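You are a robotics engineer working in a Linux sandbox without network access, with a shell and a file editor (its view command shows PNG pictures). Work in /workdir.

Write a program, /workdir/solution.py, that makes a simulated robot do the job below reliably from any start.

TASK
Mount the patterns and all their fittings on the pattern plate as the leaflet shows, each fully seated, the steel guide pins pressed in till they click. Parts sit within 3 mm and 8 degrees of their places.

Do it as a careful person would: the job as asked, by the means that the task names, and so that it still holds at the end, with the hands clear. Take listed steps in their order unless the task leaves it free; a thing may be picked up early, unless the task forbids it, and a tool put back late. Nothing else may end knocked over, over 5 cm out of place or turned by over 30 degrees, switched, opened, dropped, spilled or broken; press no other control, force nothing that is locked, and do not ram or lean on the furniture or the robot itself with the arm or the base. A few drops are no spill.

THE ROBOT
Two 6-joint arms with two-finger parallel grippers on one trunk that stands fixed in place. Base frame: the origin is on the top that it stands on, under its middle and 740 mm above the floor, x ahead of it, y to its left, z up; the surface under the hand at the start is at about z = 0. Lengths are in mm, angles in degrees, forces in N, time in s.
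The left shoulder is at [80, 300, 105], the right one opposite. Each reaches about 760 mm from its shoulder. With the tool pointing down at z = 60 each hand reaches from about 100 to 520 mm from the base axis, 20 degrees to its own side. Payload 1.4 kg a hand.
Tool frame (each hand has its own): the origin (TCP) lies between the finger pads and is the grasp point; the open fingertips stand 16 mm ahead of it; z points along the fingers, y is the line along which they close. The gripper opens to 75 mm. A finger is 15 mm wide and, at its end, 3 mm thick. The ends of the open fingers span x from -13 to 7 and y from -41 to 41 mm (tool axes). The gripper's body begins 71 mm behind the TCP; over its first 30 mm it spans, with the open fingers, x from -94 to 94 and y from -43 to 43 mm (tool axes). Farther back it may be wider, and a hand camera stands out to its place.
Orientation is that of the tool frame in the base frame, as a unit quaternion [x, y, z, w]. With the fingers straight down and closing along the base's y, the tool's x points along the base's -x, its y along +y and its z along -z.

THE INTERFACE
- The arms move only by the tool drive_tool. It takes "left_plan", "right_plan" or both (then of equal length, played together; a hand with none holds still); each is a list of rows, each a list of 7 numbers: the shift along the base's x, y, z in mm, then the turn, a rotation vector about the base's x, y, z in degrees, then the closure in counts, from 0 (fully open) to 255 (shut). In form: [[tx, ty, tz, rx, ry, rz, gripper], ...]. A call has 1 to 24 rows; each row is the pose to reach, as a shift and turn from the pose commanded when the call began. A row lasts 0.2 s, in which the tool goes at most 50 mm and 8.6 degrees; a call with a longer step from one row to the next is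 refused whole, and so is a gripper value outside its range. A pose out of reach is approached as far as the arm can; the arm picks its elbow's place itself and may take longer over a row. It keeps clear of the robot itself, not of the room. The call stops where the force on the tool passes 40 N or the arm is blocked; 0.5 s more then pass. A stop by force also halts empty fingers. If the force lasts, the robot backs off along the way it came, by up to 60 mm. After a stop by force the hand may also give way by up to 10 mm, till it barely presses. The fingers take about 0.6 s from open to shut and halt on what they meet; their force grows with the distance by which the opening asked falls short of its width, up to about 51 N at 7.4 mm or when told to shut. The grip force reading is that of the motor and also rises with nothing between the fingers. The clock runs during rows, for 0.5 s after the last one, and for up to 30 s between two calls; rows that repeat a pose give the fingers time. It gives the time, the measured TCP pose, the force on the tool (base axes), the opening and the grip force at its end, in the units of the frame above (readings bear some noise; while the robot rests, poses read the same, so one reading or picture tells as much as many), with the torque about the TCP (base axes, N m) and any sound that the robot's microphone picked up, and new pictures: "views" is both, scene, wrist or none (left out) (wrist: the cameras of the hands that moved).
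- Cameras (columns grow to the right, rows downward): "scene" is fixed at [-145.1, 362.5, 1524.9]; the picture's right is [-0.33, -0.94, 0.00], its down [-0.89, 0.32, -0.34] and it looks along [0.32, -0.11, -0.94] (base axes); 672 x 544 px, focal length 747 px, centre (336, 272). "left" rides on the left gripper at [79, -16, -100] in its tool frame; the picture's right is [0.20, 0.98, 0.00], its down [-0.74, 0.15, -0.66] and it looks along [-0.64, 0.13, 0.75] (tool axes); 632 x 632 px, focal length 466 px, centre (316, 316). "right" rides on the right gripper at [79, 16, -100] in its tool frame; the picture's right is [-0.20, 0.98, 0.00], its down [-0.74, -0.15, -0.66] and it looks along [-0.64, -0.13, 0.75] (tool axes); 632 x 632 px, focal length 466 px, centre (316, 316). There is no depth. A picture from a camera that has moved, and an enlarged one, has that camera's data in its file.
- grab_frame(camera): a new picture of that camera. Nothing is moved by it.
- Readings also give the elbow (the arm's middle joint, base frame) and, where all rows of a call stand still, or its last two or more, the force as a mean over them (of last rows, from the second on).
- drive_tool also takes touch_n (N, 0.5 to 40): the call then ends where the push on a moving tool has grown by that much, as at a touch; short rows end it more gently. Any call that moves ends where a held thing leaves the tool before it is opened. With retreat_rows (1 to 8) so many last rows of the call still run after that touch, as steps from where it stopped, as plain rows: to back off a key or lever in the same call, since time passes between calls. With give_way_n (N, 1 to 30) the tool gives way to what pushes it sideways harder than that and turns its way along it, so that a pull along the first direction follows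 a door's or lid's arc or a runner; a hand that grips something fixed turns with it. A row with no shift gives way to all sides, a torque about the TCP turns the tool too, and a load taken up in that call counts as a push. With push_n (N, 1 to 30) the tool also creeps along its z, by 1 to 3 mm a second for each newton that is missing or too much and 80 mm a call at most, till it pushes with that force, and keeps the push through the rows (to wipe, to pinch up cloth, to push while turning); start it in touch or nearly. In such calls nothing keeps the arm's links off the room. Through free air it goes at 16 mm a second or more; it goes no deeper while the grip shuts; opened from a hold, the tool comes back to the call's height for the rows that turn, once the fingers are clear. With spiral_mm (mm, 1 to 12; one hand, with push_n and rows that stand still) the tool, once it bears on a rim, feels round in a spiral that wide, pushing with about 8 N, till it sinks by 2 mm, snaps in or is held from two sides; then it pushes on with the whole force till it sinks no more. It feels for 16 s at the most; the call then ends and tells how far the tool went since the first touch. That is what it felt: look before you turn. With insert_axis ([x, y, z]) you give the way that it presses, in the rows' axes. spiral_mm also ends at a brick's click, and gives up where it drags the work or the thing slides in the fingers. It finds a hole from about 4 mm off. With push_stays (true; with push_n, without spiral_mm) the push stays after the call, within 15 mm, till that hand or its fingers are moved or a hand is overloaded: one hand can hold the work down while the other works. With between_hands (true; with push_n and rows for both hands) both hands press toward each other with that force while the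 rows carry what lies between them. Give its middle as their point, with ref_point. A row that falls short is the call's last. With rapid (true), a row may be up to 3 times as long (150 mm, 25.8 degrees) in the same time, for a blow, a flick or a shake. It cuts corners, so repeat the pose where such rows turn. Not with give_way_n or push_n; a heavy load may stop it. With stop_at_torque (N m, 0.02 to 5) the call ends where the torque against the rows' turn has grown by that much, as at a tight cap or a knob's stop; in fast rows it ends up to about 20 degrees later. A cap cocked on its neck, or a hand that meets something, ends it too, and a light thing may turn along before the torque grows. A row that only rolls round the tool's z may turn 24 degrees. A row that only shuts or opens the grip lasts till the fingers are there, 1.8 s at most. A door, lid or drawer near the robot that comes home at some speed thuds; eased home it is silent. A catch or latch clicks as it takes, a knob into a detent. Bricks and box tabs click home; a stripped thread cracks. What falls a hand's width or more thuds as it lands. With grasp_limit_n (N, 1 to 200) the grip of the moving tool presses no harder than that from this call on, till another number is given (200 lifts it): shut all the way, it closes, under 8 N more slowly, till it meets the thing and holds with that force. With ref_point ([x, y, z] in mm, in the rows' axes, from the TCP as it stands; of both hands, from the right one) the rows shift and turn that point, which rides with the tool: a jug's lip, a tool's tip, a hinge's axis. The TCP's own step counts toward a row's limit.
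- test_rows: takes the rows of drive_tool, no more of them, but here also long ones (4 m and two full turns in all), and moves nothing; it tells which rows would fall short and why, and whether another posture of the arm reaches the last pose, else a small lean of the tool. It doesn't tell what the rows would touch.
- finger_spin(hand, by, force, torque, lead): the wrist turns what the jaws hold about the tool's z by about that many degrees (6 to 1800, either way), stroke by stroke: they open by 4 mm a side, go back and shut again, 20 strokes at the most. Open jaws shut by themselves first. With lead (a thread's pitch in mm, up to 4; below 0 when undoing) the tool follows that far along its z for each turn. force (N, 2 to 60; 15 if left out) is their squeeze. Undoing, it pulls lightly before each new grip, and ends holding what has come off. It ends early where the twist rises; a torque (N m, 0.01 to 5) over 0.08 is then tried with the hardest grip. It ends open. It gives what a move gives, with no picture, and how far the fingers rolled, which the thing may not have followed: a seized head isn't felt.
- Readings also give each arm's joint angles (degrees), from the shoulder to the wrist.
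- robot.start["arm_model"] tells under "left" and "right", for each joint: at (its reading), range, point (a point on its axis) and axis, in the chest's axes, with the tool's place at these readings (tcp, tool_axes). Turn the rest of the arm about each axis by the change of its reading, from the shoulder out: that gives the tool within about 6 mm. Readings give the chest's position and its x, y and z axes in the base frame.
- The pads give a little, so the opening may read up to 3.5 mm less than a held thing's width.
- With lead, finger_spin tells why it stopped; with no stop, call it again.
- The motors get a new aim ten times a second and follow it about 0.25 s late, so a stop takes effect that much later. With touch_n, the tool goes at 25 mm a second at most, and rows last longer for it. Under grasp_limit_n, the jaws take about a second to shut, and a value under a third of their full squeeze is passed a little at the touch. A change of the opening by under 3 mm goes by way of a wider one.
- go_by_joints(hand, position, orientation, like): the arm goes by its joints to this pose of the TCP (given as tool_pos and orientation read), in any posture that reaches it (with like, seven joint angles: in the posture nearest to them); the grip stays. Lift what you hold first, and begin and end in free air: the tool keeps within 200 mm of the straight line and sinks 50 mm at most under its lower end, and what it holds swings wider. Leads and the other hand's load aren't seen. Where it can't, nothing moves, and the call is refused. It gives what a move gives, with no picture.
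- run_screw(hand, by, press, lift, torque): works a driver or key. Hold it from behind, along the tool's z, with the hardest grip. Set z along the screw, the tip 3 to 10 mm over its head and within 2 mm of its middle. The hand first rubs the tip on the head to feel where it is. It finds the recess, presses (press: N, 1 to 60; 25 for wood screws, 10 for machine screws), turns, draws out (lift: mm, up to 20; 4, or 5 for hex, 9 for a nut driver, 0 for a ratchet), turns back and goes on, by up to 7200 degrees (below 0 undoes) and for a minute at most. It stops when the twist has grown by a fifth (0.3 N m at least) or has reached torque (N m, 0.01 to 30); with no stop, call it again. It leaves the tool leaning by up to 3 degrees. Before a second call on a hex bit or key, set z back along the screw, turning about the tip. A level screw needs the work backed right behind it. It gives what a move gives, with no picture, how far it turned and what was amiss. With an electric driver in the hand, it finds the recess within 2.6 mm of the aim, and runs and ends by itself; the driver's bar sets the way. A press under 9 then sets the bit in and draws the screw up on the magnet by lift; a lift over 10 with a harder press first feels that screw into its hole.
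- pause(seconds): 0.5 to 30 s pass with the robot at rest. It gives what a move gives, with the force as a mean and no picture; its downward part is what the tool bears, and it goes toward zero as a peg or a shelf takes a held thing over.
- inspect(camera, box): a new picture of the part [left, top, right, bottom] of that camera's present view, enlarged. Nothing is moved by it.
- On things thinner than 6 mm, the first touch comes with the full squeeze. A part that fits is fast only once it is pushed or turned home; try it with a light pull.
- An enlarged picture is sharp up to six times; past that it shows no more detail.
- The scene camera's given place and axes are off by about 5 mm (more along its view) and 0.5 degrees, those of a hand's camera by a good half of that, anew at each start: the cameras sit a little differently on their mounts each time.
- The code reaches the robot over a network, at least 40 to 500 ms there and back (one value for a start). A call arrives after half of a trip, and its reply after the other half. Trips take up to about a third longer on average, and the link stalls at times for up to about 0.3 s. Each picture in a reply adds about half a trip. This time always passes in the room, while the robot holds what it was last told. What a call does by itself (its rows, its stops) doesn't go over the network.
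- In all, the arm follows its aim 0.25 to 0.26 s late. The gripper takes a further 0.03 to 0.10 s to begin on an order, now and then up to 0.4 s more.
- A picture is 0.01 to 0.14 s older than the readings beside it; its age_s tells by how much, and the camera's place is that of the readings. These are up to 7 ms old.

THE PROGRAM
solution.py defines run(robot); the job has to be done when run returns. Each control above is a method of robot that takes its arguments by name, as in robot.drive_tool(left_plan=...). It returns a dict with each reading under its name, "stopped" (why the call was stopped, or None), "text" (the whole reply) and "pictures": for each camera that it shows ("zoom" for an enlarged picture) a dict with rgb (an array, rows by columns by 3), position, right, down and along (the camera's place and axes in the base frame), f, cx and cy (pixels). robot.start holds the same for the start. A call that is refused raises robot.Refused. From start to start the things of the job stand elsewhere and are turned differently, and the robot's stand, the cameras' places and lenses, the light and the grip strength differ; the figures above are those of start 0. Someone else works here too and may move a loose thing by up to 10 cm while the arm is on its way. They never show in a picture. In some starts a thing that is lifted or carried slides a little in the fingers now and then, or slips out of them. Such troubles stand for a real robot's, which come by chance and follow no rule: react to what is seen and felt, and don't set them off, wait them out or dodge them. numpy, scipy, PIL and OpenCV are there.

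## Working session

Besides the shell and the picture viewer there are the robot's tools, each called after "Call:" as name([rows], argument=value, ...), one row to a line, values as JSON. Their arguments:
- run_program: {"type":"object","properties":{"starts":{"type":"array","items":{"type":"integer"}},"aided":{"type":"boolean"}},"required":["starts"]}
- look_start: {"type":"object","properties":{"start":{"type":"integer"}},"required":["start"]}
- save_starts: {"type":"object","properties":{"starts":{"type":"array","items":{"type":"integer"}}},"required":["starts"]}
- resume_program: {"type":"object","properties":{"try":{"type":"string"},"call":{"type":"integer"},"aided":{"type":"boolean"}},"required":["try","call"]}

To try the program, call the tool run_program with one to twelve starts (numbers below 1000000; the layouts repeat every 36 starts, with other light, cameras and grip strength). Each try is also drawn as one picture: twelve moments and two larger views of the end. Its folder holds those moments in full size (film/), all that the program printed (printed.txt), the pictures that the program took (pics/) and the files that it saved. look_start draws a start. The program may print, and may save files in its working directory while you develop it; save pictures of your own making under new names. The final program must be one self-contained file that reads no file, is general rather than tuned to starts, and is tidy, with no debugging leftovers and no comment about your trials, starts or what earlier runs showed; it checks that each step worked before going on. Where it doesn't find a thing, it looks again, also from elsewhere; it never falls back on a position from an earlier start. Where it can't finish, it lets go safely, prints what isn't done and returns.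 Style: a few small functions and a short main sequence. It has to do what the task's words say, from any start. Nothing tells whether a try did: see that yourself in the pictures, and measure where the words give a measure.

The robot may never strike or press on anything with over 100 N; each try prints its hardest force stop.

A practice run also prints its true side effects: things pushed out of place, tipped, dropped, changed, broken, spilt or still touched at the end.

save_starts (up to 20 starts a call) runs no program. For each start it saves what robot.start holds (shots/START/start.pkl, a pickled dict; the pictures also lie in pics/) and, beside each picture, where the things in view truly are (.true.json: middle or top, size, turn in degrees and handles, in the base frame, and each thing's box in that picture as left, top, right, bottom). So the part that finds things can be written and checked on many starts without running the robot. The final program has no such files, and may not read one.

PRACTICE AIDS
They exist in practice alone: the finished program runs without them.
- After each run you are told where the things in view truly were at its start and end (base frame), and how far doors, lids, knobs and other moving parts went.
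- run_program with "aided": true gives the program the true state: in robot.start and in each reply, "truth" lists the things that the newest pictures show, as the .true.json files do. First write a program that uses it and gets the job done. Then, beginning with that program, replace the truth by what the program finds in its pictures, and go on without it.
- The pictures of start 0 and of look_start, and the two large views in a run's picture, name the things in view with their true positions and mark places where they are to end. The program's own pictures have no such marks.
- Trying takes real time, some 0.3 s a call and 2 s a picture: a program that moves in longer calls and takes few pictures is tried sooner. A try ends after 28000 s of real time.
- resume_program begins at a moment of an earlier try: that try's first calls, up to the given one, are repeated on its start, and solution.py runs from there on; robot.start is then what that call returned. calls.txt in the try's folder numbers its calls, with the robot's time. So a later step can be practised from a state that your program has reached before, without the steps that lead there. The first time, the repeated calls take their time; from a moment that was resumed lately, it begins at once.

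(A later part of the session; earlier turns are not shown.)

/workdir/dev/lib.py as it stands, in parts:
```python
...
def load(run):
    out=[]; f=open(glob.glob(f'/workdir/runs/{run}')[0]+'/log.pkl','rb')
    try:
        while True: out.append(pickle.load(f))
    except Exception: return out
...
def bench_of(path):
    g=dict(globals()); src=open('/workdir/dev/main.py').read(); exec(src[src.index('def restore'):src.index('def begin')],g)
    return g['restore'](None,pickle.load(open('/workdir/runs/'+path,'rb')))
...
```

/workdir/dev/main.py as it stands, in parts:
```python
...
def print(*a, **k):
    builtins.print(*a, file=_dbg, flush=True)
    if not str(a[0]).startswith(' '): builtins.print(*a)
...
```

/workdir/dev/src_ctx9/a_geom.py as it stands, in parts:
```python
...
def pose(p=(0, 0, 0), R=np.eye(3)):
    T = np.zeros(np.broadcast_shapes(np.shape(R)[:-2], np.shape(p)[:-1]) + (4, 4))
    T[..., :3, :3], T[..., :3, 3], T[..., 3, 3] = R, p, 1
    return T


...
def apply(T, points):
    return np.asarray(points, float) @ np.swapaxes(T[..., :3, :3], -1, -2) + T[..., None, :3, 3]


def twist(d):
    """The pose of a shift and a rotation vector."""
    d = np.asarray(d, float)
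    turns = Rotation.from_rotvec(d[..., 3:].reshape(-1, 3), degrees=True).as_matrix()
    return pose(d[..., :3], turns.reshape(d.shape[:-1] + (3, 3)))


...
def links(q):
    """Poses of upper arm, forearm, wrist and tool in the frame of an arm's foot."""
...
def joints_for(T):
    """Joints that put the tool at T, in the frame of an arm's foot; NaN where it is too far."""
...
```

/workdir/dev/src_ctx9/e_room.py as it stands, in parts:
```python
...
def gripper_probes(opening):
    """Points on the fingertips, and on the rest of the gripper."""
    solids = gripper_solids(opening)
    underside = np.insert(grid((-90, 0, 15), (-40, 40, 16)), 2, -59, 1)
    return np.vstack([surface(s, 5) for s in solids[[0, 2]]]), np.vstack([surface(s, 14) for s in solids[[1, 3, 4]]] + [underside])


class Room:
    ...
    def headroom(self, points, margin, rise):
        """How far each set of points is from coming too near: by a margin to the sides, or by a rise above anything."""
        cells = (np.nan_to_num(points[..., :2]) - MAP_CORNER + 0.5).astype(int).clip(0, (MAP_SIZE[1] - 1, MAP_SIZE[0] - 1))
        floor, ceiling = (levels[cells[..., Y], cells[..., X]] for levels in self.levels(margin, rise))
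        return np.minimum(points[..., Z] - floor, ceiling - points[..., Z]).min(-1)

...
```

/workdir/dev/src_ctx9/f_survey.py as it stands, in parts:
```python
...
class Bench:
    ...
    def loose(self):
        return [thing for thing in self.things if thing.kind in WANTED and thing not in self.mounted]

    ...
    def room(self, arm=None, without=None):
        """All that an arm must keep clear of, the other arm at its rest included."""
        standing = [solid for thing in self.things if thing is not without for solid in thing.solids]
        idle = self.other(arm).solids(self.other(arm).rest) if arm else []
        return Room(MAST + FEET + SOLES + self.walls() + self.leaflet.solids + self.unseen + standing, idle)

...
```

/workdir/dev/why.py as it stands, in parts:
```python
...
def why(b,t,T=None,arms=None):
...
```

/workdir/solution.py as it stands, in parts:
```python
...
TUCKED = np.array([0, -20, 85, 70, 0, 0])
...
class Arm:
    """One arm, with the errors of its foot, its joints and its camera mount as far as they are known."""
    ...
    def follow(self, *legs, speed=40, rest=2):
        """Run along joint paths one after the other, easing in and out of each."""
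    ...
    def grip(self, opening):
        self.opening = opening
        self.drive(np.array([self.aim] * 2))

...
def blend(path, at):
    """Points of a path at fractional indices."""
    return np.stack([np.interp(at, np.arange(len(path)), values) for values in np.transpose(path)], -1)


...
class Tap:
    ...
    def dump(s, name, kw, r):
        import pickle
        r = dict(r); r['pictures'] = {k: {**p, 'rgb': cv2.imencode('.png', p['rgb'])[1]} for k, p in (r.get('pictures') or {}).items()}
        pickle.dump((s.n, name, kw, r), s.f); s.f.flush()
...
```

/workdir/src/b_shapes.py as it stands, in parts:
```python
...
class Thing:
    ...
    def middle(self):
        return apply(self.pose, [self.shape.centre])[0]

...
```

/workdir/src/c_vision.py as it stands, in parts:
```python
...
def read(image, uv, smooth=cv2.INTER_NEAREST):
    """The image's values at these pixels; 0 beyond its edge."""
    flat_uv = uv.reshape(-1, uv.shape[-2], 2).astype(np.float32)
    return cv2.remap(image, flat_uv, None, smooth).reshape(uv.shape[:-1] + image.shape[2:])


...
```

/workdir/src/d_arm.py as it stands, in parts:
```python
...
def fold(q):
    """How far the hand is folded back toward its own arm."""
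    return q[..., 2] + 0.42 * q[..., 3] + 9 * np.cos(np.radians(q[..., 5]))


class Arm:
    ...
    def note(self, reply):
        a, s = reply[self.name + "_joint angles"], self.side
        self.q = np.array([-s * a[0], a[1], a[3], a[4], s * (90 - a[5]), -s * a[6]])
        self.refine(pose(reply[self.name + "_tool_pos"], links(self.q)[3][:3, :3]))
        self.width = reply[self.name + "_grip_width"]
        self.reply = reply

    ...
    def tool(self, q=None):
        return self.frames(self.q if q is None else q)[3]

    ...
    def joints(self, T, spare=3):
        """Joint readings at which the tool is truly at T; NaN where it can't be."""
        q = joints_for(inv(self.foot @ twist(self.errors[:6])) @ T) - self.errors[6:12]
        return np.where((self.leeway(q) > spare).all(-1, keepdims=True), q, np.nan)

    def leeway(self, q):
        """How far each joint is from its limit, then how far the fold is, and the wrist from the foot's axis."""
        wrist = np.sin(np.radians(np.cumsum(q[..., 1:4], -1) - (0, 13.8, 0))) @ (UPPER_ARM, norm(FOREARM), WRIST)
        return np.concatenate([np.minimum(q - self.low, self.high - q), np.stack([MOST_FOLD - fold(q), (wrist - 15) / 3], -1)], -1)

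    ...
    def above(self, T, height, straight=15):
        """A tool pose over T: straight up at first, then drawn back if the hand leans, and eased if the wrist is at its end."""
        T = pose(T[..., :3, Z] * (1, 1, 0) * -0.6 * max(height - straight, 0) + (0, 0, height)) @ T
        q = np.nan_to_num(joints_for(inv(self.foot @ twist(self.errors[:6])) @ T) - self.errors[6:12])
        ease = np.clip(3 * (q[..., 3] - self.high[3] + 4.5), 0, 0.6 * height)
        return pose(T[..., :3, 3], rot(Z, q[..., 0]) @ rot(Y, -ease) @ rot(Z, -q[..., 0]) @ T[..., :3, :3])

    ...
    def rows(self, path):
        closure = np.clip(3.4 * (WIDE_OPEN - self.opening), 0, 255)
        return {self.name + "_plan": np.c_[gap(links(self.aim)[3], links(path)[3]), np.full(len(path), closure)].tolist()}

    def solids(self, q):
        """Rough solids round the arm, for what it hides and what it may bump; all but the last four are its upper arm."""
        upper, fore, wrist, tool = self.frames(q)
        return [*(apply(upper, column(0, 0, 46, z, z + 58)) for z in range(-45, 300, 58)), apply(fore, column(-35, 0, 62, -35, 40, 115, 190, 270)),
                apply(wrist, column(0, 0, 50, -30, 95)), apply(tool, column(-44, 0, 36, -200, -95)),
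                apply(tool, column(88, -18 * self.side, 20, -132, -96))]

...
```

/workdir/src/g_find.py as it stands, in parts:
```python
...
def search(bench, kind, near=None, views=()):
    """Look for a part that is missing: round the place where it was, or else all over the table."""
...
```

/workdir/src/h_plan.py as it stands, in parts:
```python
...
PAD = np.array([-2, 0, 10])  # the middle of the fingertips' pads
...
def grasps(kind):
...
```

```bash
cd /workdir; cat > /tmp/a.py <<'E'
exec(open('/workdir/dev/lib.py').read())
import re
out=pickle.load(open('runs/040_start0/probe.pkl','rb'))
rs=np.arange(130,60,-4.)
for z,lead,head,lean,q,text in out:
    m=re.search(r'row ([\d, ]+)\((.*?);',text)
    if lean not in (20,30,40,50): continue
    if m:
        k=int(m.group(1).split(',')[0])-7
        if k<=0: continue
        print(z,lean,head,'last ok r',rs[k-1],q[k-1].round(),fold(q[k-1]).round(),m.group(2)[-28:])
    else: print(z,lean,head,'all ok',q[-1].round(),fold(q[-1]).round())
E
python3 /tmp/a.py
```

```text
22 20 -105 last ok r 114.0 [-48. -24. 151.  64. -17.  56.] 183.0  would meet the robot's body
22 20 -90 last ok r 110.0 [-42. -18. 148.  64. -15.  46.] 181.0  would meet the robot's body
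22 20 -75 last ok r 98.0 [-38. -15. 146.  65. -12.  35.] 180.0  would meet the robot's body
22 20 -60 last ok r 86.0 [-32. -13. 145.  66.  -9.  26.] 181.0  would meet the robot's body
22 20 -45 last ok r 70.0 [-27. -13. 145.  67.  -6.  17.] 182.0  would meet the robot's body
22 20 -30 last ok r 70.0 [-18. -11. 144.  67.  -4.  12.] 181.0  would meet the robot's body
22 20 -15 last ok r 98.0 [ -8.  -4. 137.  66.  -3.   7.] 174.0  would meet the robot's body
22 20 0 last ok r 114.0 [  0.   0. 134.  66.  -0.   0.] 170.0  would meet the robot's body
22 20 15 last ok r 122.0 [  7.   1. 132.  66.   3.  -8.] 169.0  would meet the robot's body
22 20 30 last ok r 118.0 [ 14.  -1. 135.  66.   6. -15.] 171.0  would meet the robot's body
22 20 45 last ok r 114.0 [ 21.  -4. 137.  65.   8. -23.] 173.0  would meet the robot's body
22 20 60 last ok r 98.0 [ 30. -10. 143.  65.  10. -28.] 178.0  would meet the robot's body
22 20 75 last ok r 98.0 [ 38. -15. 146.  65.  12. -35.] 180.0  would meet the robot's body
22 20 90 last ok r 106.0 [ 43. -18. 148.  64.  14. -45.] 181.0  would meet the robot's body
22 20 105 last ok r 114.0 [ 48. -24. 151.  64.  17. -56.] 183.0  would meet the robot's body
22 30 -105 last ok r 114.0 [-56. -13. 150.  63. -22.  45.] 183.0  would meet the robot's body
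22 30 -90 last ok r 102.0 [-51.  -8. 147.  65. -18.  35.] 181.0  would meet the robot's body
22 30 -75 last ok r 86.0 [-45.  -5. 145.  67. -14.  26.] 181.0  would meet the robot's body
22 30 -60 last ok r 70.0 [-39.  -4. 144.  68. -10.  18.] 181.0  would meet the robot's body
22 30 -45 all ok [-30.  -3. 143.  69.  -7.  13.] 181.0
22 30 -30 last ok r 66.0 [-20.  -0. 141.  69.  -5.   9.] 179.0  would meet the robot's body
22 30 -15 last ok r 82.0 [ -9.   4. 136.  69.  -3.   5.] 174.0  would meet the robot's body
22 30 0 last ok r 94.0 [  0.   7. 133.  70.  -0.   0.] 171.0  would meet the robot's body
22 30 15 last ok r 98.0 [  8.   7. 133.  70.   3.  -6.] 171.0  would meet the robot's body
22 30 30 last ok r 98.0 [ 17.   6. 134.  69.   7. -11.] 172.0  would meet the robot's body
22 30 45 last ok r 102.0 [ 25.   5. 135.  68.  10. -18.] 173.0  would meet the robot's body
22 30 60 last ok r 98.0 [ 34.   1. 139.  67.  13. -23.] 176.0  would meet the robot's body
22 30 75 last ok r 90.0 [ 45.  -4. 144.  67.  15. -27.] 180.0  would meet the robot's body
22 30 90 last ok r 102.0 [ 51.  -8. 147.  65.  18. -35.] 181.0  would meet the robot's body
22 30 105 last ok r 114.0 [ 56. -13. 150.  63.  22. -45.] 183.0  would meet the robot's body
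22 40 -105 last ok r 110.0 [-63.  -1. 149.  64. -26.  35.] 183.0  would meet the robot's body
22 40 -90 last ok r 90.0 [-58.   3. 145.  67. -20.  25.] 182.0  would meet the robot's body
22 40 -75 last ok r 74.0 [-52.   6. 143.  69. -15.  18.] 180.0  would meet the robot's body
22 40 -60 last ok r 66.0 [-42.   8. 141.  70. -11.  14.] 179.0  would meet the robot's body
22 40 -45 all ok [-32.   9. 139.  71.  -8.  10.] 178.0
22 40 45 last ok r 90.0 [ 28.  14. 134.  71.  11. -13.] 172.0  would meet the robot's body
22 40 60 last ok r 94.0 [ 37.  12. 136.  70.  14. -18.] 174.0  would meet the robot's body
22 40 75 last ok r 94.0 [ 47.   8. 140.  68.  18. -22.] 177.0  would meet the robot's body
22 40 90 last ok r 90.0 [ 58.   3. 145.  67.  20. -25.] 182.0  would meet the robot's body
22 40 105 last ok r 114.0 [ 61.  -1. 148.  63.  26. -36.] 182.0  would meet the robot's body
22 50 -105 last ok r 110.0 [-67.  12. 146.  65. -28.  27.] 181.0  would meet the robot's body
22 50 -90 last ok r 90.0 [-61.  16. 142.  68. -22.  20.] 179.0  would meet the robot's body
22 50 -75 last ok r 74.0 [-53.  18. 140.  70. -16.  14.] 178.0  would meet the robot's body
22 50 -60 all ok [-44.  19. 138.  72. -12.  10.] 177.0
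22 50 60 last ok r 82.0 [ 41.  21. 135.  73.  15. -13.] 174.0  would meet the robot's body
22 50 75 last ok r 90.0 [ 50.  19. 137.  71.  19. -17.] 176.0  would meet the robot's body
22 50 90 last ok r 94.0 [ 60.  16. 142.  68.  23. -20.] 179.0  would meet the robot's body
22 50 105 last ok r 114.0 [ 65.  12. 146.  64.  29. -28.] 181.0  would meet the robot's body
50 20 -105 last ok r 114.0 [-48. -27. 146.  72. -17.  56.] 181.0  would meet the robot's body
50 20 -90 last ok r 106.0 [-43. -21. 143.  72. -14.  45.] 180.0  would meet the robot's body
50 20 -75 last ok r 102.0 [-37. -17. 140.  73. -12.  36.] 178.0  would meet the robot's body
50 20 -60 last ok r 90.0 [-32. -15. 139.  74.  -9.  27.] 178.0  would meet the robot's body
50 20 -45 last ok r 82.0 [-25. -14. 139.  74.  -7.  19.] 178.0  would meet the robot's body
50 20 -30 last ok r 70.0 [-18. -15. 139.  75.  -4.  12.] 180.0  would meet the robot's body
50 20 -15 last ok r 74.0 [ -9. -13. 138.  75.  -2.   6.] 178.0  would meet the robot's body
50 20 0 last ok r 102.0 [  0.  -6. 132.  74.  -0.   0.] 172.0  would meet the robot's body
50 20 15 last ok r 106.0 [  7.  -5. 132.  73.   3.  -7.] 171.0  would meet the robot's body
50 20 30 last ok r 102.0 [ 15.  -7. 133.  73.   5. -14.] 173.0  would meet the robot's body
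50 20 45 last ok r 98.0 [ 23. -10. 136.  73.   7. -21.] 175.0  would meet the robot's body
50 20 60 last ok r 90.0 [ 32. -15. 139.  74.   9. -27.] 178.0  would meet the robot's body
50 20 75 last ok r 98.0 [ 38. -18. 141.  73.  12. -35.] 179.0  would meet the robot's body
50 20 90 last ok r 106.0 [ 43. -21. 143.  72.  14. -45.] 180.0  would meet the robot's body
50 20 105 last ok r 114.0 [ 48. -27. 146.  72.  17. -56.] 181.0  would meet the robot's body
50 30 -105 last ok r 114.0 [-56. -17. 146.  72. -22.  45.] 182.0  would meet the robot's body
50 30 -90 last ok r 106.0 [-50. -11. 142.  73. -19.  36.] 180.0  would meet the robot's body
50 30 -75 last ok r 94.0 [-44.  -8. 140.  74. -15.  28.] 179.0  would meet the robot's body
50 30 -60 last ok r 82.0 [-37.  -6. 138.  76. -11.  20.] 178.0  would meet the robot's body
50 30 -45 last ok r 74.0 [-29.  -4. 137.  76.  -8.  14.] 178.0  would meet the robot's body
50 30 -30 all ok [-20.  -5. 138.  77.  -5.   9.] 179.0
50 30 30 last ok r 90.0 [ 17.   1. 132.  77.   6. -11.] 173.0  would meet the robot's body
50 30 45 last ok r 90.0 [ 26.  -1. 134.  76.   9. -16.] 175.0  would meet the robot's body
50 30 60 last ok r 82.0 [ 37.  -6. 138.  76.  11. -20.] 178.0  would meet the robot's body
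50 30 75 last ok r 94.0 [ 44.  -8. 140.  74.  15. -28.] 179.0  would meet the robot's body
50 30 90 last ok r 102.0 [ 51. -12. 142.  73.  18. -35.] 181.0  would meet the robot's body
50 30 105 last ok r 110.0 [ 57. -17. 146.  72.  22. -44.] 183.0  would meet the robot's body
50 40 -105 last ok r 110.0 [-63.  -6. 145.  73. -26.  35.] 183.0  would meet the robot's body
50 40 -90 last ok r 98.0 [-56.  -1. 141.  75. -21.  27.] 181.0  would meet the robot's body
50 40 -75 last ok r 86.0 [-49.   2. 139.  76. -17.  21.] 179.0  would meet the robot's body
50 40 -60 last ok r 74.0 [-41.   4. 137.  77. -12.  15.] 178.0  would meet the robot's body
50 40 60 last ok r 86.0 [ 38.   6. 135.  77.  14. -17.] 176.0  would meet the robot's body
50 40 75 last ok r 86.0 [ 49.   2. 139.  76.  17. -21.] 179.0  would meet the robot's body
50 40 90 last ok r 98.0 [ 56.  -1. 141.  75.  21. -27.] 181.0  would meet the robot's body
50 40 105 last ok r 114.0 [ 61.  -6. 145.  72.  26. -36.] 183.0  would meet the robot's body
50 50 -105 last ok r 110.0 [-67.   6. 144.  73. -28.  27.] 183.0  would meet the robot's body
50 50 -90 last ok r 94.0 [-60.  10. 140.  76. -23.  20.] 180.0  would meet the robot's body
50 50 -75 last ok r 78.0 [-53.  13. 137.  78. -17.  15.] 179.0  would meet the robot's body
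50 50 75 last ok r 86.0 [ 51.  13. 136.  78.  18. -16.] 178.0  would meet the robot's body
50 50 90 last ok r 94.0 [ 60.  10. 140.  76.  23. -20.] 180.0  would meet the robot's body
50 50 105 last ok r 114.0 [ 65.   6. 144.  73.  29. -28.] 182.0  would meet the robot's body
```

```bash
cd /workdir; cat > /tmp/a.py <<'E'
exec(open('/workdir/dev/why.py').read())
b=bench_of('041_start20/snap_1445.pkl'); t=b.loose()[0]; arm=b.arms[1]; room=b.room(arm,t); G=grasps(t.kind); tools=t.pose@G.tools
q=arm.joints(tools,-90); lean=np.degrees(np.arccos(-tools[:,Z,Z]))
pad=apply(G.holds,[PAD])[:,0]
sel=(abs(lean-30)<1)&(q[:,3]<87)&(abs(q[:,5])<100)&(norm(pad[:,:2],axis=1)<1)&(pad[:,2]<32)
for i in np.flatnonzero(sel):
    qi=q[i:i+1]; way=arm.joints(np.array([arm.above(tools[i],h) for h in (0,15,52)]),-90)
    S=arm.solids(qi)[-4:]
    print(q[i].round(),pad[i].round(),'fold',fold(way).round(),'lee',arm.leeway(way).min().round(),[room.headroom(apply(arm.tool(qi),p),2,1)[0].round() for p in gripper_probes(42)],[room.headroom(s,4,4)[0].round() for s in S])
print([(x.kind,x.middle.round()) for x in b.things if norm(x.middle[:2]-t.middle[:2])<250], b.leaflet.middle)
E
python3 /tmp/a.py
```

```text
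[ 32. -36. 161.  83. -18.  27.] [ 0.  0. 29.] fold [204. 204. 186.] lee -16.0 [np.float64(-123.0), np.float64(-118.0)] [np.float64(34.0), np.float64(6.0), np.float64(-71.0), np.float64(151.0)]
[ 51. -29. 159.  78. -20.  31.] [ 0.  0. 29.] fold [199. 199. 193.] lee -11.0 [np.float64(-125.0), np.float64(-118.0)] [np.float64(41.0), np.float64(5.0), np.float64(-55.0), np.float64(151.0)]
[ 66. -23. 155.  75. -20.  31.] [ 0.  0. 29.] fold [194. 194. 191.] lee -6.0 [np.float64(-125.0), np.float64(-118.0)] [np.float64(47.0), np.float64(117.0), np.float64(-46.0), np.float64(151.0)]
[ 78. -17. 152.  73. -19.  29.] [ 0.  0. 29.] fold [190. 190. 187.] lee -2.0 [np.float64(-118.0), np.float64(-118.0)] [np.float64(105.0), np.float64(116.0), np.float64(77.0), np.float64(151.0)]
[ 90. -12. 148.  72. -18.  25.] [ 0.  0. 29.] fold [187. 186. 184.] lee 1.0 [np.float64(19.0), np.float64(-90.0)] [np.float64(109.0), np.float64(115.0), np.float64(77.0), np.float64(151.0)]
[100.  -7. 145.  72. -16.  21.] [ 0.  0. 29.] fold [184. 183. 181.] lee 3.0 [np.float64(19.0), np.float64(30.0)] [np.float64(111.0), np.float64(115.0), np.float64(77.0), np.float64(151.0)]
[110.  -4. 142.  73. -13.  16.] [ 0.  0. 29.] fold [181. 181. 179.] lee 3.0 [np.float64(19.0), np.float64(32.0)] [np.float64(145.0), np.float64(114.0), np.float64(77.0), np.float64(151.0)]
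[120.  -1. 139.  73. -11.  11.] [ 0.  0. 29.] fold [179. 179. 177.] lee 4.0 [np.float64(19.0), np.float64(32.0)] [np.float64(145.0), np.float64(114.0), np.float64(77.0), np.float64(151.0)]
[129.   0. 137.  74.  -8.   7.] [ 0.  0. 29.] fold [177. 177. 175.] lee 4.0 [np.float64(19.0), np.float64(32.0)] [np.float64(145.0), np.float64(113.0), np.float64(77.0), np.float64(151.0)]
[138.   2. 136.  74.  -5.   2.] [ 0.  0. 29.] fold [176. 176. 175.] lee 4.0 [np.float64(19.0), np.float64(32.0)] [np.float64(144.0), np.float64(113.0), np.float64(77.0), np.float64(16.0)]
[147.   2. 136.  74.  -2.  -3.] [ 0.  0. 29.] fold [176. 176. 174.] lee 4.0 [np.float64(19.0), np.float64(32.0)] [np.float64(144.0), np.float64(113.0), np.float64(77.0), np.float64(16.0)]
[157.   1. 136.  74.   1.  -8.] [ 0.  0. 29.] fold [176. 176. 175.] lee 4.0 [np.float64(19.0), np.float64(32.0)] [np.float64(144.0), np.float64(113.0), np.float64(77.0), np.float64(16.0)]
[166.   0. 137.  74.   4. -13.] [ 0.  0. 29.] fold [177. 177. 175.] lee 4.0 [np.float64(19.0), np.float64(32.0)] [np.float64(145.0), np.float64(113.0), np.float64(77.0), np.float64(11.0)]
[175.  -2. 139.  73.   7. -18.] [ 0.  0. 29.] fold [179. 178. 176.] lee -5.0 [np.float64(19.0), np.float64(32.0)] [np.float64(145.0), np.float64(114.0), np.float64(77.0), np.float64(6.0)]
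[-175.   -4.  142.   73.    9.  -23.] [ 0.  0. 29.] fold [181. 180. 178.] lee -27.0 [np.float64(19.0), np.float64(32.0)] [np.float64(145.0), np.float64(114.0), np.float64(77.0), np.float64(6.0)]
[-165.   -8.  145.   72.   12.  -27.] [ 0.  0. 29.] fold [183. 183. 181.] lee -17.0 [np.float64(19.0), np.float64(32.0)] [np.float64(111.0), np.float64(115.0), np.float64(77.0), np.float64(3.0)]
[-155.  -12.  148.   72.   14.  -31.] [ 0.  0. 29.] fold [186. 186. 184.] lee -7.0 [np.float64(19.0), np.float64(-82.0)] [np.float64(108.0), np.float64(116.0), np.float64(77.0), np.float64(6.0)]
[-143.  -17.  152.   73.   16.  -35.] [ 0.  0. 29.] fold [190. 189. 187.] lee -2.0 [np.float64(19.0), np.float64(-104.0)] [np.float64(105.0), np.float64(116.0), np.float64(77.0), np.float64(34.0)]
[-131.  -23.  155.   75.   17.  -37.] [ 0.  0. 29.] fold [194. 193. 191.] lee -6.0 [np.float64(-125.0), np.float64(-118.0)] [np.float64(47.0), np.float64(117.0), np.float64(77.0), np.float64(151.0)]
[-116.  -30.  158.   78.   17.  -37.] [ 0.  0. 29.] fold [198. 198. 194.] lee -11.0 [np.float64(-125.0), np.float64(-118.0)] [np.float64(41.0), np.float64(5.0), np.float64(-55.0), np.float64(151.0)]
[-97. -36. 161.  83.  15. -34.] [ 0.  0. 29.] fold [203. 204. 199.] lee -29.0 [np.float64(-123.0), np.float64(-118.0)] [np.float64(35.0), np.float64(6.0), np.float64(-64.0), np.float64(151.0)]
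[-172.  -49.  153.   84.   28.   99.] [ 0.  0. 29.] fold [187. 187. 198.] lee -28.0 [np.float64(-111.0), np.float64(-107.0)] [np.float64(53.0), np.float64(32.0), np.float64(-22.0), np.float64(61.0)]
[-171.  -57.  155.   82.   28.   83.] [ 0.  0. 29.] fold [190. 190. 197.] lee -26.0 [np.float64(19.0), np.float64(-97.0)] [np.float64(45.0), np.float64(26.0), np.float64(-29.0), np.float64(61.0)]
[-174.  -66.  156.   80.   26.   62.] [ 0.  0. 29.] fold [193. 191. 195.] lee -26.0 [np.float64(19.0), np.float64(-97.0)] [np.float64(35.0), np.float64(17.0), np.float64(-31.0), np.float64(59.0)]
[173. -75. 157.  77.  17.  33.] [ 0.  0. 29.] fold [196. 193. 194.] lee -32.0 [np.float64(19.0), np.float64(-76.0)] [np.float64(23.0), np.float64(9.0), np.float64(-31.0), np.float64(-70.0)]
[147. -79. 157.  74.  -2.  -3.] [ 0.  0. 29.] fold [197. 194. 188.] lee -9.0 [np.float64(19.0), np.float64(-67.0)] [np.float64(16.0), np.float64(5.0), np.float64(-31.0), np.float64(-79.0)]
[121. -75. 157.  77. -21. -40.] [ 0.  0. 29.] fold [196. 193. 194.] lee -30.0 [np.float64(19.0), np.float64(-76.0)] [np.float64(23.0), np.float64(9.0), np.float64(-31.0), np.float64(-74.0)]
[109. -66. 156.  80. -30. -69.] [ 0.  0. 29.] fold [193. 190. 196.] lee -25.0 [np.float64(19.0), np.float64(-97.0)] [np.float64(33.0), np.float64(17.0), np.float64(-31.0), np.float64(-74.0)]
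[105. -56. 155.  83. -32. -90.] [ 0.  0. 29.] fold [189. 189. 198.] lee -24.0 [np.float64(19.0), np.float64(-97.0)] [np.float64(45.0), np.float64(26.0), np.float64(-29.0), np.float64(61.0)]
[('riser pin', array([ -11., -260.,   31.]))] [604.39 196.65 131.5 ]
```

```bash
cd /workdir; cat > /tmp/a.py <<'E'
exec(open('/workdir/dev/why.py').read())
import re
b=bench_of('041_start20/snap_1445.pkl'); a=b.arms[1]
L=load('041_start20'); out=[]
for n,name,kw,rep in L:
    if 'right_tool_pos' in rep: a.note(rep)
    if 1590>n>1445 and name=='test_rows' and 'right_plan' in kw and len(kw['right_plan'])==21:
        T=links(a.aim)[3]; rows=np.array(kw['right_plan'])[-3:,:6]
        P=pose(T[:3,3]+rows[:,:3],twist(rows)[:,:3,:3]@T[:3,:3]); q=joints_for(P)
        m=re.search(r'row ([\d, ]+)\(.*?: (.*); short by ([\d.]+)',rep['text'])
        if q[2,5]>6: print(n,q[0,1:].round(),q[2,1:].round(),fold(q).round(1),m.groups() if m else 'ok')
E
python3 /tmp/a.py
```

```text
1455 [-24. 134.  84.  -7.   6.] [ -1. 139.  76.  -8.   7.] [178.  179.4 179.8] ('19, 20, 21 ', "the arm would meet the robot's body", '12.0')
1462 [-29. 133.  83.  -7.   6.] [ -1. 137.  78.  -8.   6.] [177.3 178.3 178.8] ('19, 20, 21 ', "the arm would meet the robot's body", '8.0')
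1465 [-34. 135.  84.  -6.   9.] [-13. 141.  76.  -7.   9.] [179.1 181.2 182.1] ('19, 20, 21 ', "the arm would meet the robot's body", '18.0')
1466 [-24. 135.  84. -10.  11.] [ -2. 140.  75. -10.  11.] [178.6 180.1 180.5] ('19, 20, 21 ', "the arm would meet the robot's body", '18.0')
1467 [-29. 137.  84.  -8.  14.] [-14. 144.  74.  -9.  15.] [180.4 183.  183.8] ('19, 20, 21 ', "the arm would meet the robot's body", '27.0')
1469 [-34. 135.  84.  -8.  14.] [-14. 142.  76.  -9.  15.] [179.4 181.6 182.6] ('19, 20, 21 ', "the arm would meet the robot's body", '23.0')
1473 [-38. 136.  84.  -4.  12.] [-25. 145.  74.  -5.  12.] [180.4 183.4 184.7] ('19, 20, 21 ', "the arm would meet the robot's body", '24.0')
1475 [-27. 137.  85. -12.  15.] [ -5. 143.  75. -13.  16.] [181.1 183.  183.4] ('19, 20, 21 ', "the arm would meet the robot's body", '29.0')
1476 [-35. 138.  83.  -6.  19.] [-26. 148.  72.  -6.  20.] [181.6 185.1 186.3] ('18, 19, 20, 21 ', "the arm would meet the robot's body", '5.0')
1479 [-33. 138.  84. -10.  20.] [-17. 146.  74. -11.  21.] [182.  184.6 185.5] ('18, 19, 20, 21 ', "the arm would meet the robot's body", '8.0')
1480 [-39. 137.  84.  -6.  19.] [-26. 145.  74.  -6.  19.] [180.5 183.5 184.9] ('19, 20, 21 ', "the arm would meet the robot's body", '29.0')
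1485 [-38. 137.  85. -10.  20.] [-17. 144.  76. -11.  20.] [181.  183.3 184.3] ('18, 19, 20, 21 ', "the arm would meet the robot's body", '4.0')
1488 [-29. 139.  85. -14.  19.] [ -8. 145.  75. -15.  20.] [182.8 184.9 185.3] ('18, 19, 20, 21 ', "the arm would meet the robot's body", '7.0')
1490 [-46. 138.  84.  -2.  25.] [-37. 148.  73.  -2.  25.] [181.6 185.4 187.2] ('18, 19, 20, 21 ', "the arm would meet the robot's body", '8.0')
1498 [-24. 133.  84.  -7.   6.] [ -1. 138.  76.  -8.   7.] [176.8 178.2 178.6] ('19, 20, 21 ', "the arm would meet the robot's body", '7.0')
1505 [-29. 132.  83.  -7.   6.] [ -1. 136.  78.  -8.   6.] [176.1 177.1 177.6] ('19, 20, 21 ', "the arm would meet the robot's body", '4.0')
1508 [-34. 134.  84.  -6.   9.] [-13. 140.  76.  -7.   9.] [177.9 180.  180.9] ('19, 20, 21 ', "the arm would meet the robot's body", '13.0')
1509 [-24. 133.  84. -10.  11.] [ -2. 139.  75. -10.  11.] [177.4 178.9 179.3] ('19, 20, 21 ', "the arm would meet the robot's body", '13.0')
1510 [-29. 135.  84.  -8.  14.] [-14. 143.  74.  -9.  15.] [179.2 181.8 182.6] ('19, 20, 21 ', "the arm would meet the robot's body", '22.0')
1512 [-34. 134.  84.  -8.  14.] [-14. 141.  76.  -9.  15.] [178.2 180.4 181.4] ('19, 20, 21 ', "the arm would meet the robot's body", '18.0')
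1516 [-38. 135.  84.  -4.  12.] [-25. 144.  74.  -5.  12.] [179.2 182.2 183.5] ('19, 20, 21 ', "the arm would meet the robot's body", '19.0')
1518 [-27. 136.  85. -12.  15.] [ -5. 142.  75. -13.  16.] [179.9 181.8 182.2] ('19, 20, 21 ', "the arm would meet the robot's body", '25.0')
1519 [-35. 137.  83.  -6.  19.] [-26. 146.  72.  -6.  20.] [180.4 183.9 185.1] ('19, 20, 21 ', "the arm would meet the robot's body", '29.0')
1522 [-33. 137.  84. -10.  20.] [-17. 145.  74. -11.  21.] [180.8 183.4 184.3] ('19, 20, 21 ', "the arm would meet the robot's body", '31.0')
1523 [-39. 136.  84.  -6.  19.] [-26. 144.  74.  -6.  19.] [179.3 182.3 183.7] ('19, 20, 21 ', "the arm would meet the robot's body", '24.0')
1528 [-38. 136.  85. -10.  20.] [-17. 143.  76. -11.  20.] [179.8 182.1 183.1] ('19, 20, 21 ', "the arm would meet the robot's body", '26.0')
1531 [-29. 137.  85. -14.  19.] [ -8. 144.  75. -15.  20.] [181.6 183.7 184.1] ('19, 20, 21 ', "the arm would meet the robot's body", '30.0')
1533 [-46. 137.  84.  -2.  25.] [-37. 147.  73.  -2.  25.] [180.4 184.2 186. ] ('19, 20, 21 ', "the arm would meet the robot's body", '31.0')
1541 [-24. 132.  84.  -7.   6.] [ -1. 137.  76.  -8.   7.] [175.6 177.  177.4] ('20, 21 ', "the arm would meet the robot's body", '36.0')
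1549 [-29. 131.  83.  -7.   6.] [ -1. 134.  78.  -8.   6.] [174.9 175.9 176.4] ('20, 21 ', "the arm would meet the robot's body", '28.0')
1553 [-34. 133.  84.  -6.   9.] [-13. 139.  76.  -7.   9.] [176.7 178.8 179.7] ('19, 20, 21 ', "the arm would meet the robot's body", '8.0')
1554 [-24. 132.  84. -10.  11.] [ -2. 138.  75. -10.  11.] [176.2 177.7 178.1] ('19, 20, 21 ', "the arm would meet the robot's body", '7.0')
1556 [-29. 134.  84.  -8.  14.] [-14. 142.  74.  -9.  15.] [178.  180.6 181.4] ('19, 20, 21 ', "the arm would meet the robot's body", '17.0')
1558 [-34. 133.  84.  -8.  14.] [-14. 140.  76.  -9.  15.] [177.  179.2 180.2] ('19, 20, 21 ', "the arm would meet the robot's body", '13.0')
1562 [-38. 134.  84.  -4.  12.] [-25. 142.  74.  -5.  12.] [178.  181.  182.3] ('19, 20, 21 ', "the arm would meet the robot's body", '14.0')
1564 [-27. 135.  85. -12.  15.] [ -5. 141.  75. -13.  16.] [178.7 180.6 181. ] ('19, 20, 21 ', "the arm would meet the robot's body", '19.0')
1565 [-35. 136.  83.  -6.  19.] [-26. 145.  72.  -6.  20.] [179.2 182.7 183.9] ('19, 20, 21 ', "the arm would meet the robot's body", '23.0')
1568 [-33. 136.  84. -10.  20.] [-17. 144.  74. -11.  21.] [179.6 182.2 183.1] ('19, 20, 21 ', "the arm would meet the robot's body", '25.0')
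1569 [-39. 134.  84.  -6.  19.] [-26. 143.  74.  -6.  19.] [178.1 181.1 182.5] ('19, 20, 21 ', "the arm would meet the robot's body", '19.0')
1571 [-19. 132.  83.  -6.   8.] [-10. 141.  71.  -6.   9.] [175.9 179.  179.6] ('19, 20, 21 ', "the arm would meet the robot's body", '4.0')
1573 [-38. 135.  85. -10.  20.] [-17. 142.  76. -11.  20.] [178.6 180.9 181.9] ('19, 20, 21 ', "the arm would meet the robot's body", '21.0')
1578 [-29. 136.  85. -14.  19.] [ -8. 143.  75. -15.  20.] [180.4 182.5 182.9] ('19, 20, 21 ', "the arm would meet the robot's body", '24.0')
1580 [-46. 136.  84.  -2.  25.] [-37. 146.  73.  -2.  25.] [179.2 183.  184.8] ('19, 20, 21 ', "the arm would meet the robot's body", '25.0')
```

```bash
cd /workdir; cat > dev/probe4.py <<'E'
def run(robot):
    import pickle, re
    arm = Arm(robot, 'right')
    arm.follow(arm.q + (TUCKED - arm.q) * (0, 0.5, 0.5, 0.5, 0, 0))
    arm.follow(np.array([0, -10, 110, 70, 0, 0.]))
    out = []
    for opening in (75, 42):
        arm.grip(opening)
        for q3 in (66, 76, 85):
            for q4 in (-20, -10, 0, 10, 20):
                for q5 in (-45, -30, -20, -10, 0, 5, 10, 15, 20, 30, 45):
                    q2 = np.arange(168, 187, 1.) - .42 * q3 - 9 * np.cos(np.radians(q5))
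                    q = np.array([0, 0, 0, q3, q4, q5]) + np.outer(q2, (0, 0, 1, 0, 0, 0))
                    lead = blend([arm.aim, q[0] - (0, 0, 10, 0, 0, 0), q[0]], [.33, .66, 1, 1.5])
                    try: text = robot.test_rows(**arm.rows(np.vstack([lead, q])))['text']
                    except robot.Refused as e: text = 'refused ' + str(e)
                    out.append((opening, q3, q4, q5, q, text))
    pickle.dump(out, open('probe.pkl', 'wb'))
    print(len(out))
E
cat src/*.py dev/probe4.py | grep -v '#DBG' > solution.py
```

```text
(no output)
```

Call:
run_program(starts=[0])

```text
start 0: the program ran to its end; ended at 70 s after 334 calls; force stops 0; side effects: none; picture: runs/042_start0/film.png
truly, at the start (base frame, mm): flange pattern middle [271.0, 380.0, 17.0], turned 100.0 degrees; wheel pattern middle [398.0, 654.0, 16.0], turned 43.0 degrees; bearing pattern middle [381.0, 383.0, 25.0], turned 74.0 degrees; lever pattern middle [616.0, 411.0, 16.0], turned 152.0 degrees; sprue base middle [509.0, 19.0, 13.0], turned 135.0 degrees; runner bar middle [224.0, 547.0, 12.0], turned 110.0 degrees; runner bar middle [496.0, 494.0, 12.0], turned -180.0 degrees; gate block middle [289.0, -127.0, 9.0], turned -97.0 degrees; gate block middle [131.0, 3.0, 9.0], turned -137.0 degrees; gate block middle [601.0, -269.0, 9.0], turned -162.0 degrees; gate block middle [187.0, 21.0, 9.0], turned 173.0 degrees; core print middle [366.0, -368.0, 16.0], turned -62.0 degrees; core print middle [129.0, -93.0, 16.0], turned -13.0 degrees; core print middle [398.0, -123.0, 16.0], turned -45.0 degrees; riser pin middle [568.0, -170.0, 31.0], turned -110.0 degrees; riser pin middle [543.0, -409.0, 31.0], turned -20.0 degrees
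truly, at the end (base frame, mm): flange pattern middle [271.0, 380.0, 17.0], turned 100.0 degrees; wheel pattern middle [398.0, 654.0, 16.0], turned 43.0 degrees; bearing pattern middle [381.0, 383.0, 25.0], turned 74.0 degrees; lever pattern middle [616.0, 411.0, 16.0], turned 152.0 degrees; sprue base middle [509.0, 19.0, 13.0], turned 135.0 degrees; runner bar middle [224.0, 547.0, 12.0], turned 110.0 degrees; runner bar middle [496.0, 494.0, 12.0], turned -180.0 degrees; gate block middle [289.0, -127.0, 9.0], turned -97.0 degrees; gate block middle [131.0, 3.0, 9.0], turned -137.0 degrees; gate block middle [601.0, -269.0, 9.0], turned -162.0 degrees; gate block middle [187.0, 21.0, 9.0], turned 173.0 degrees; core print middle [366.0, -368.0, 16.0], turned -62.0 degrees; core print middle [129.0, -93.0, 16.0], turned -13.0 degrees; core print middle [398.0, -123.0, 16.0], turned -45.0 degrees; riser pin middle [568.0, -170.0, 31.0], turned -110.0 degrees; riser pin middle [543.0, -409.0, 31.0], turned -20.0 degrees
330
```

```bash
cd /workdir; cat > /tmp/a.py <<'E'
exec(open('/workdir/dev/lib.py').read())
import re
out=pickle.load(open('runs/042_start0/probe.pkl','rb'))
D={}
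for o,q3,q4,q5,q,text in out:
    m=re.search(r'row ([\d, ]+)\((.*?);',text)
    k=int(m.group(1).split(',')[0])-5 if m else 19
    D.setdefault((o,q3,q4),[]).append(167+k if 'refused' not in text else -1)
print('q5',(-45, -30, -20, -10, 0, 5, 10, 15, 20, 30, 45))
for k,v in D.items(): print(k,v)
E
python3 /tmp/a.py
```

```text
q5 (-45, -30, -20, -10, 0, 5, 10, 15, 20, 30, 45)
(75, 66, -20) [176, 169, 168, 169, 176, 181, 182, 181, 180, 178, 177]
(75, 66, -10) [177, 171, 169, 169, 172, 176, 181, 180, 180, 178, 175]
(75, 66, 0) [175, 174, 170, 169, 170, 172, 175, 180, 180, 178, 175]
(75, 66, 10) [175, 178, 172, 170, 169, 170, 172, 174, 179, 180, 177]
(75, 66, 20) [177, 178, 175, 171, 169, 168, 170, 171, 173, 179, 177]
(75, 76, -20) [175, 172, 172, 171, 179, 179, 178, 177, 177, 176, 176]
(75, 76, -10) [174, 174, 173, 171, 175, 178, 177, 177, 176, 175, 174]
(75, 76, 0) [173, 175, 174, 172, 172, 176, 179, 178, 177, 175, 173]
(75, 76, 10) [174, 175, 176, 173, 171, 173, 175, 178, 178, 177, 174]
(75, 76, 20) [176, 177, 177, 174, 172, 171, 173, 173, 175, 179, 175]
(75, 85, -20) [177, 175, 173, 172, 175, 175, 175, 175, 175, 176, 177]
(75, 85, -10) [170, 174, 174, 172, 174, 173, 172, 172, 171, 171, 172]
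(75, 85, 0) [169, 170, 172, 173, 173, 176, 175, 174, 172, 170, 169]
(75, 85, 10) [173, 171, 171, 173, 172, 174, 176, 177, 179, 176, 170]
(75, 85, 20) [177, 176, 176, 175, 172, 172, 173, 175, 178, 179, 177]
(42, 66, -20) [176, 169, 168, 169, 176, 181, 183, 182, 181, 180, 179]
(42, 66, -10) [178, 171, 169, 169, 172, 176, 181, 181, 181, 180, 179]
(42, 66, 0) [178, 174, 170, 169, 170, 172, 175, 180, 181, 180, 178]
(42, 66, 10) [179, 180, 172, 170, 169, 170, 172, 174, 179, 181, 179]
(42, 66, 20) [179, 180, 175, 171, 169, 168, 170, 171, 173, 179, 181]
(42, 76, -20) [175, 172, 172, 171, 179, 180, 179, 179, 178, 178, 178]
(42, 76, -10) [175, 174, 173, 171, 175, 179, 179, 178, 178, 177, 177]
(42, 76, 0) [175, 176, 174, 172, 172, 176, 178, 178, 177, 176, 175]
(42, 76, 10) [177, 178, 177, 173, 171, 173, 175, 178, 180, 178, 176]
(42, 76, 20) [178, 178, 179, 174, 172, 171, 173, 173, 175, 178, 177]
(42, 85, -20) [176, 175, 173, 172, 177, 178, 179, 179, 179, 181, 181]
(42, 85, -10) [171, 173, 174, 172, 174, 174, 174, 174, 174, 175, 177]
(42, 85, 0) [172, 172, 172, 173, 173, 174, 174, 173, 172, 172, 172]
(42, 85, 10) [177, 176, 174, 174, 172, 174, 175, 175, 176, 174, 171]
(42, 85, 20) [182, 180, 179, 175, 172, 172, 173, 175, 178, 178, 177]
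```

```bash
cd /workdir; cat > /tmp/a.py <<'E'
exec(open('/workdir/dev/why.py').read())
L=load('041_start20')
b=bench_of('041_start20/snap_1182.pkl')
l,a=b.arms
for n,name,kw,rep in L:
    if 1278<=n<=1294 and 'right_tool_pos' in rep:
        a.note(rep); l.note(rep)
        T=a.tool()
        tips,rest=gripper_probes(16)
        P=apply(T,rest); d=norm(P[:,:2]-(60,300),axis=1); k=d.argmin()
        print(n,a.q.round(),'tcp',T[:3,3].round(1),'nearest body pt',P[k].round(),d[k].round(),rep['right_wrist_force'],rep['stopped'],len(kw['right_plan']), np.round(kw['right_plan'][-1],1))
E
python3 /tmp/a.py; grep -B25 "FAILURE 1291" runs/041_start20/dbg.txt | cut -c1-150; ls runs/041_start20/pics | grep -n "12[789]" | head
```

```text
1278 [78. 48. 55. 40.  0.  0.] tcp [166.8 279.2  76.2] nearest body pt [122. 285. 149.] 64.0 [-1.4, -7.4, -2.6] None 13 [  0.9   3.4  -0.9   0.    0.   -0.  255. ]
1279 [78. 46. 58. 37.  0.  0.] tcp [167.2 278.1  77. ] nearest body pt [122. 282. 150.] 64.0 [1.3, 2.7, 0.6] None 13 [ -1.9  -6.8  -0.4  -0.   -0.    0.  255. ]
1280 [78. 47. 57. 38.  0.  0.] tcp [168.2 278.4  76.3] nearest body pt [123. 284. 149.] 65.0 [-1.4, -6.5, -1.4] None 13 [  1.3   4.8  -0.3   0.    0.   -0.  255. ]
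1281 [78. 47. 57. 38.  0.  1.] tcp [167.5 278.5  76.4] nearest body pt [123. 283. 149.] 65.0 [0.2, 1.7, -0.1] None 16 [ -0.4  -1.4  -0.3  -0.   -0.    0.  255. ]
1282 [78. 47. 56. 39.  0.  0.] tcp [167.8 278.4  77.4] nearest body pt [123. 283. 150.] 65.0 [-0.4, 0.7, -1.2] None 14 [  0.   -0.    1.5   0.    0.   -0.  255. ]
1283 [78. 47. 55. 40.  0.  0.] tcp [167.6 279.   76.8] nearest body pt [123. 285. 150.] 65.0 [-1.5, -2.2, -0.5] None 13 [  0.9   3.4  -0.2   0.    0.   -0.  255. ]
1284 [78. 45. 60. 36.  0.  0.] tcp [167.6 277.5  77.1] nearest body pt [122. 281. 150.] 65.0 [1.0, 2.7, -0.2] None 13 [ -1.9  -6.8  -0.4  -0.   -0.    0.  255. ]
1285 [78. 47. 56. 39.  0.  0.] tcp [167.2 278.9  76. ] nearest body pt [122. 284. 149.] 64.0 [-0.8, -5.5, -1.5] None 13 [  1.3   4.8  -0.3   0.    0.   -0.  255. ]
1286 [78. 47. 57. 38.  0.  1.] tcp [169.1 278.2  76.1] nearest body pt [124. 283. 149.] 66.0 [-1.0, -6.8, -2.9] None 16 [ -0.4  -1.4  -0.3  -0.   -0.    0.  255. ]
1287 [78. 46. 58. 37.  0.  0.] tcp [168.5 277.7  73.6] nearest body pt [124. 282. 146.] 66.0 [-1.9, -7.2, 0.2] None 10 [ -2.1  -8.4 -21.   -2.8   0.6   0.  255. ]
1288 [78. 46. 59. 37.  0.  0.] tcp [167.4 277.4  70.8] nearest body pt [122. 282. 144.] 65.0 [-0.3, 2.0, 7.2] None 8 [ -4.2 -18.1 -26.9  -5.6   1.2   0.1 255. ]
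1289 [78. 46. 59. 36.  0.  0.] tcp [167.2 277.   68.8] nearest body pt [122. 282. 142.] 65.0 [0.3, 0.7, 8.7] None 8 [ -3.4 -14.6 -18.7  -4.2   0.9   0.1 255. ]
1290 [78. 46. 59. 37.  0.  0.] tcp [167.1 275.9  66.7] nearest body pt [123. 284. 158.] 65.0 [0.0, 0.0, 10.9] None 8 [ -3.5 -15.3 -17.4  -4.2   0.9   0.  255. ]
1291 [78. 46. 60. 35.  0.  1.] tcp [167.5 278.4  67.1] nearest body pt [123. 283. 140.] 65.0 [0.8, 0.7, -0.7] stopped in row 8 (right hand): the arm was blocked; the commanded pose is now the measured one 8 [ -3.6 -16.  -16.   -4.2   0.9   0.  255. ]
    held [ 0.5  0.1 -0.1 -0.2 -0.4 -0. ] 82 0
    held [ 0.3  0.   0.6 -0.2 -0.4  0.1] 81 0
    plate [-3.4  1.5  1.4  0.5 -0.3 -0.2] 0.78 191 [0.1 0.2 0.2 0.1 0.1 0.2]
    holder [-0.1 -0.2 -0.   0.1 -0.   0. ] 1.0 60
      settle [ 0.3  2.6  4.1  1.  -0.1  0.1]
    held [ 0.4  0.1  0.  -0.  -0.1  0.1] 82 0
    plate [-2.1  1.5  1.   0.7  0.   0.1] 0.92 157 [0.1 0.2 0.2 0.1 0.1 0.1]
    holder [-0.1 -0.2 -0.1  0.  -0.  -0. ] 1.0 48
      settle [-0.2  0.4  3.2 -0.1 -0.1  0. ]
      settle [ 0.9 -0.  -1.   0.3 -0.1 -0.2]
      low 8.5 [ 0.8 -0.2 10.5]
      rub 3.5 7.5 [1.2 0.9 9.5]
      rub -3.5 7.2 [ 0.2  0.1 10.4]
      rub 1.5 6.9 [ 0.8 -0.7  9.7]
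      rub 0 6.5 [0.7 0.  9.8]
      low 8.0 [ 0.7 -0.3 10.8]
      rub 3.5 7.8 [ 1.2 -0.  10.2]
      rub -3.5 7.4 [-0.3 -0.3 10.5]
      rub 1.5 7.1 [1.1 0.4 9.4]
      rub 0 6.8 [ 0.8 -1.6  9.5]
     pressed [ 1.2 -0.1  6.9  0.5 -0.1 -0.1]
   press 6 [ 0.1 -0.5  4.2  0.4 -0.3  0.1] [-0.3, 2.0, 7.2] None
   press 9 [-0.2 -0.8  2.2  0.3 -0.2  0. ] [0.3, 0.7, 8.7] None
   press 12 [-0.2 -2.   0.1 -0.1 -0.2 -0. ] [0.0, 0.0, 10.9] None
   [stopped] 1291 stopped in row 8 (right hand): the arm was blocked; the commanded pose is now the measured one
FAILURE 1291 guide pin the arm met something
179:1127_right.json
180:1127_right.png
181:1129_right.json
182:1129_right.png
275:127_right.json
276:127_right.pngTraceback (most recent call last):
  File "/tmp/a.py", line 11, in <module>
    print(n,a.q.round(),'tcp',T[:3,3].round(1),'nearest body pt',P[k].round(),d[k].round(),rep['right_wrist_force'],rep['stopped'],len(kw['right_plan']), np.round(kw['right_plan'][-1],1))
                                                                                                                                       ~~^^^^^^^^^^^^^^
KeyError: 'right_plan'
```

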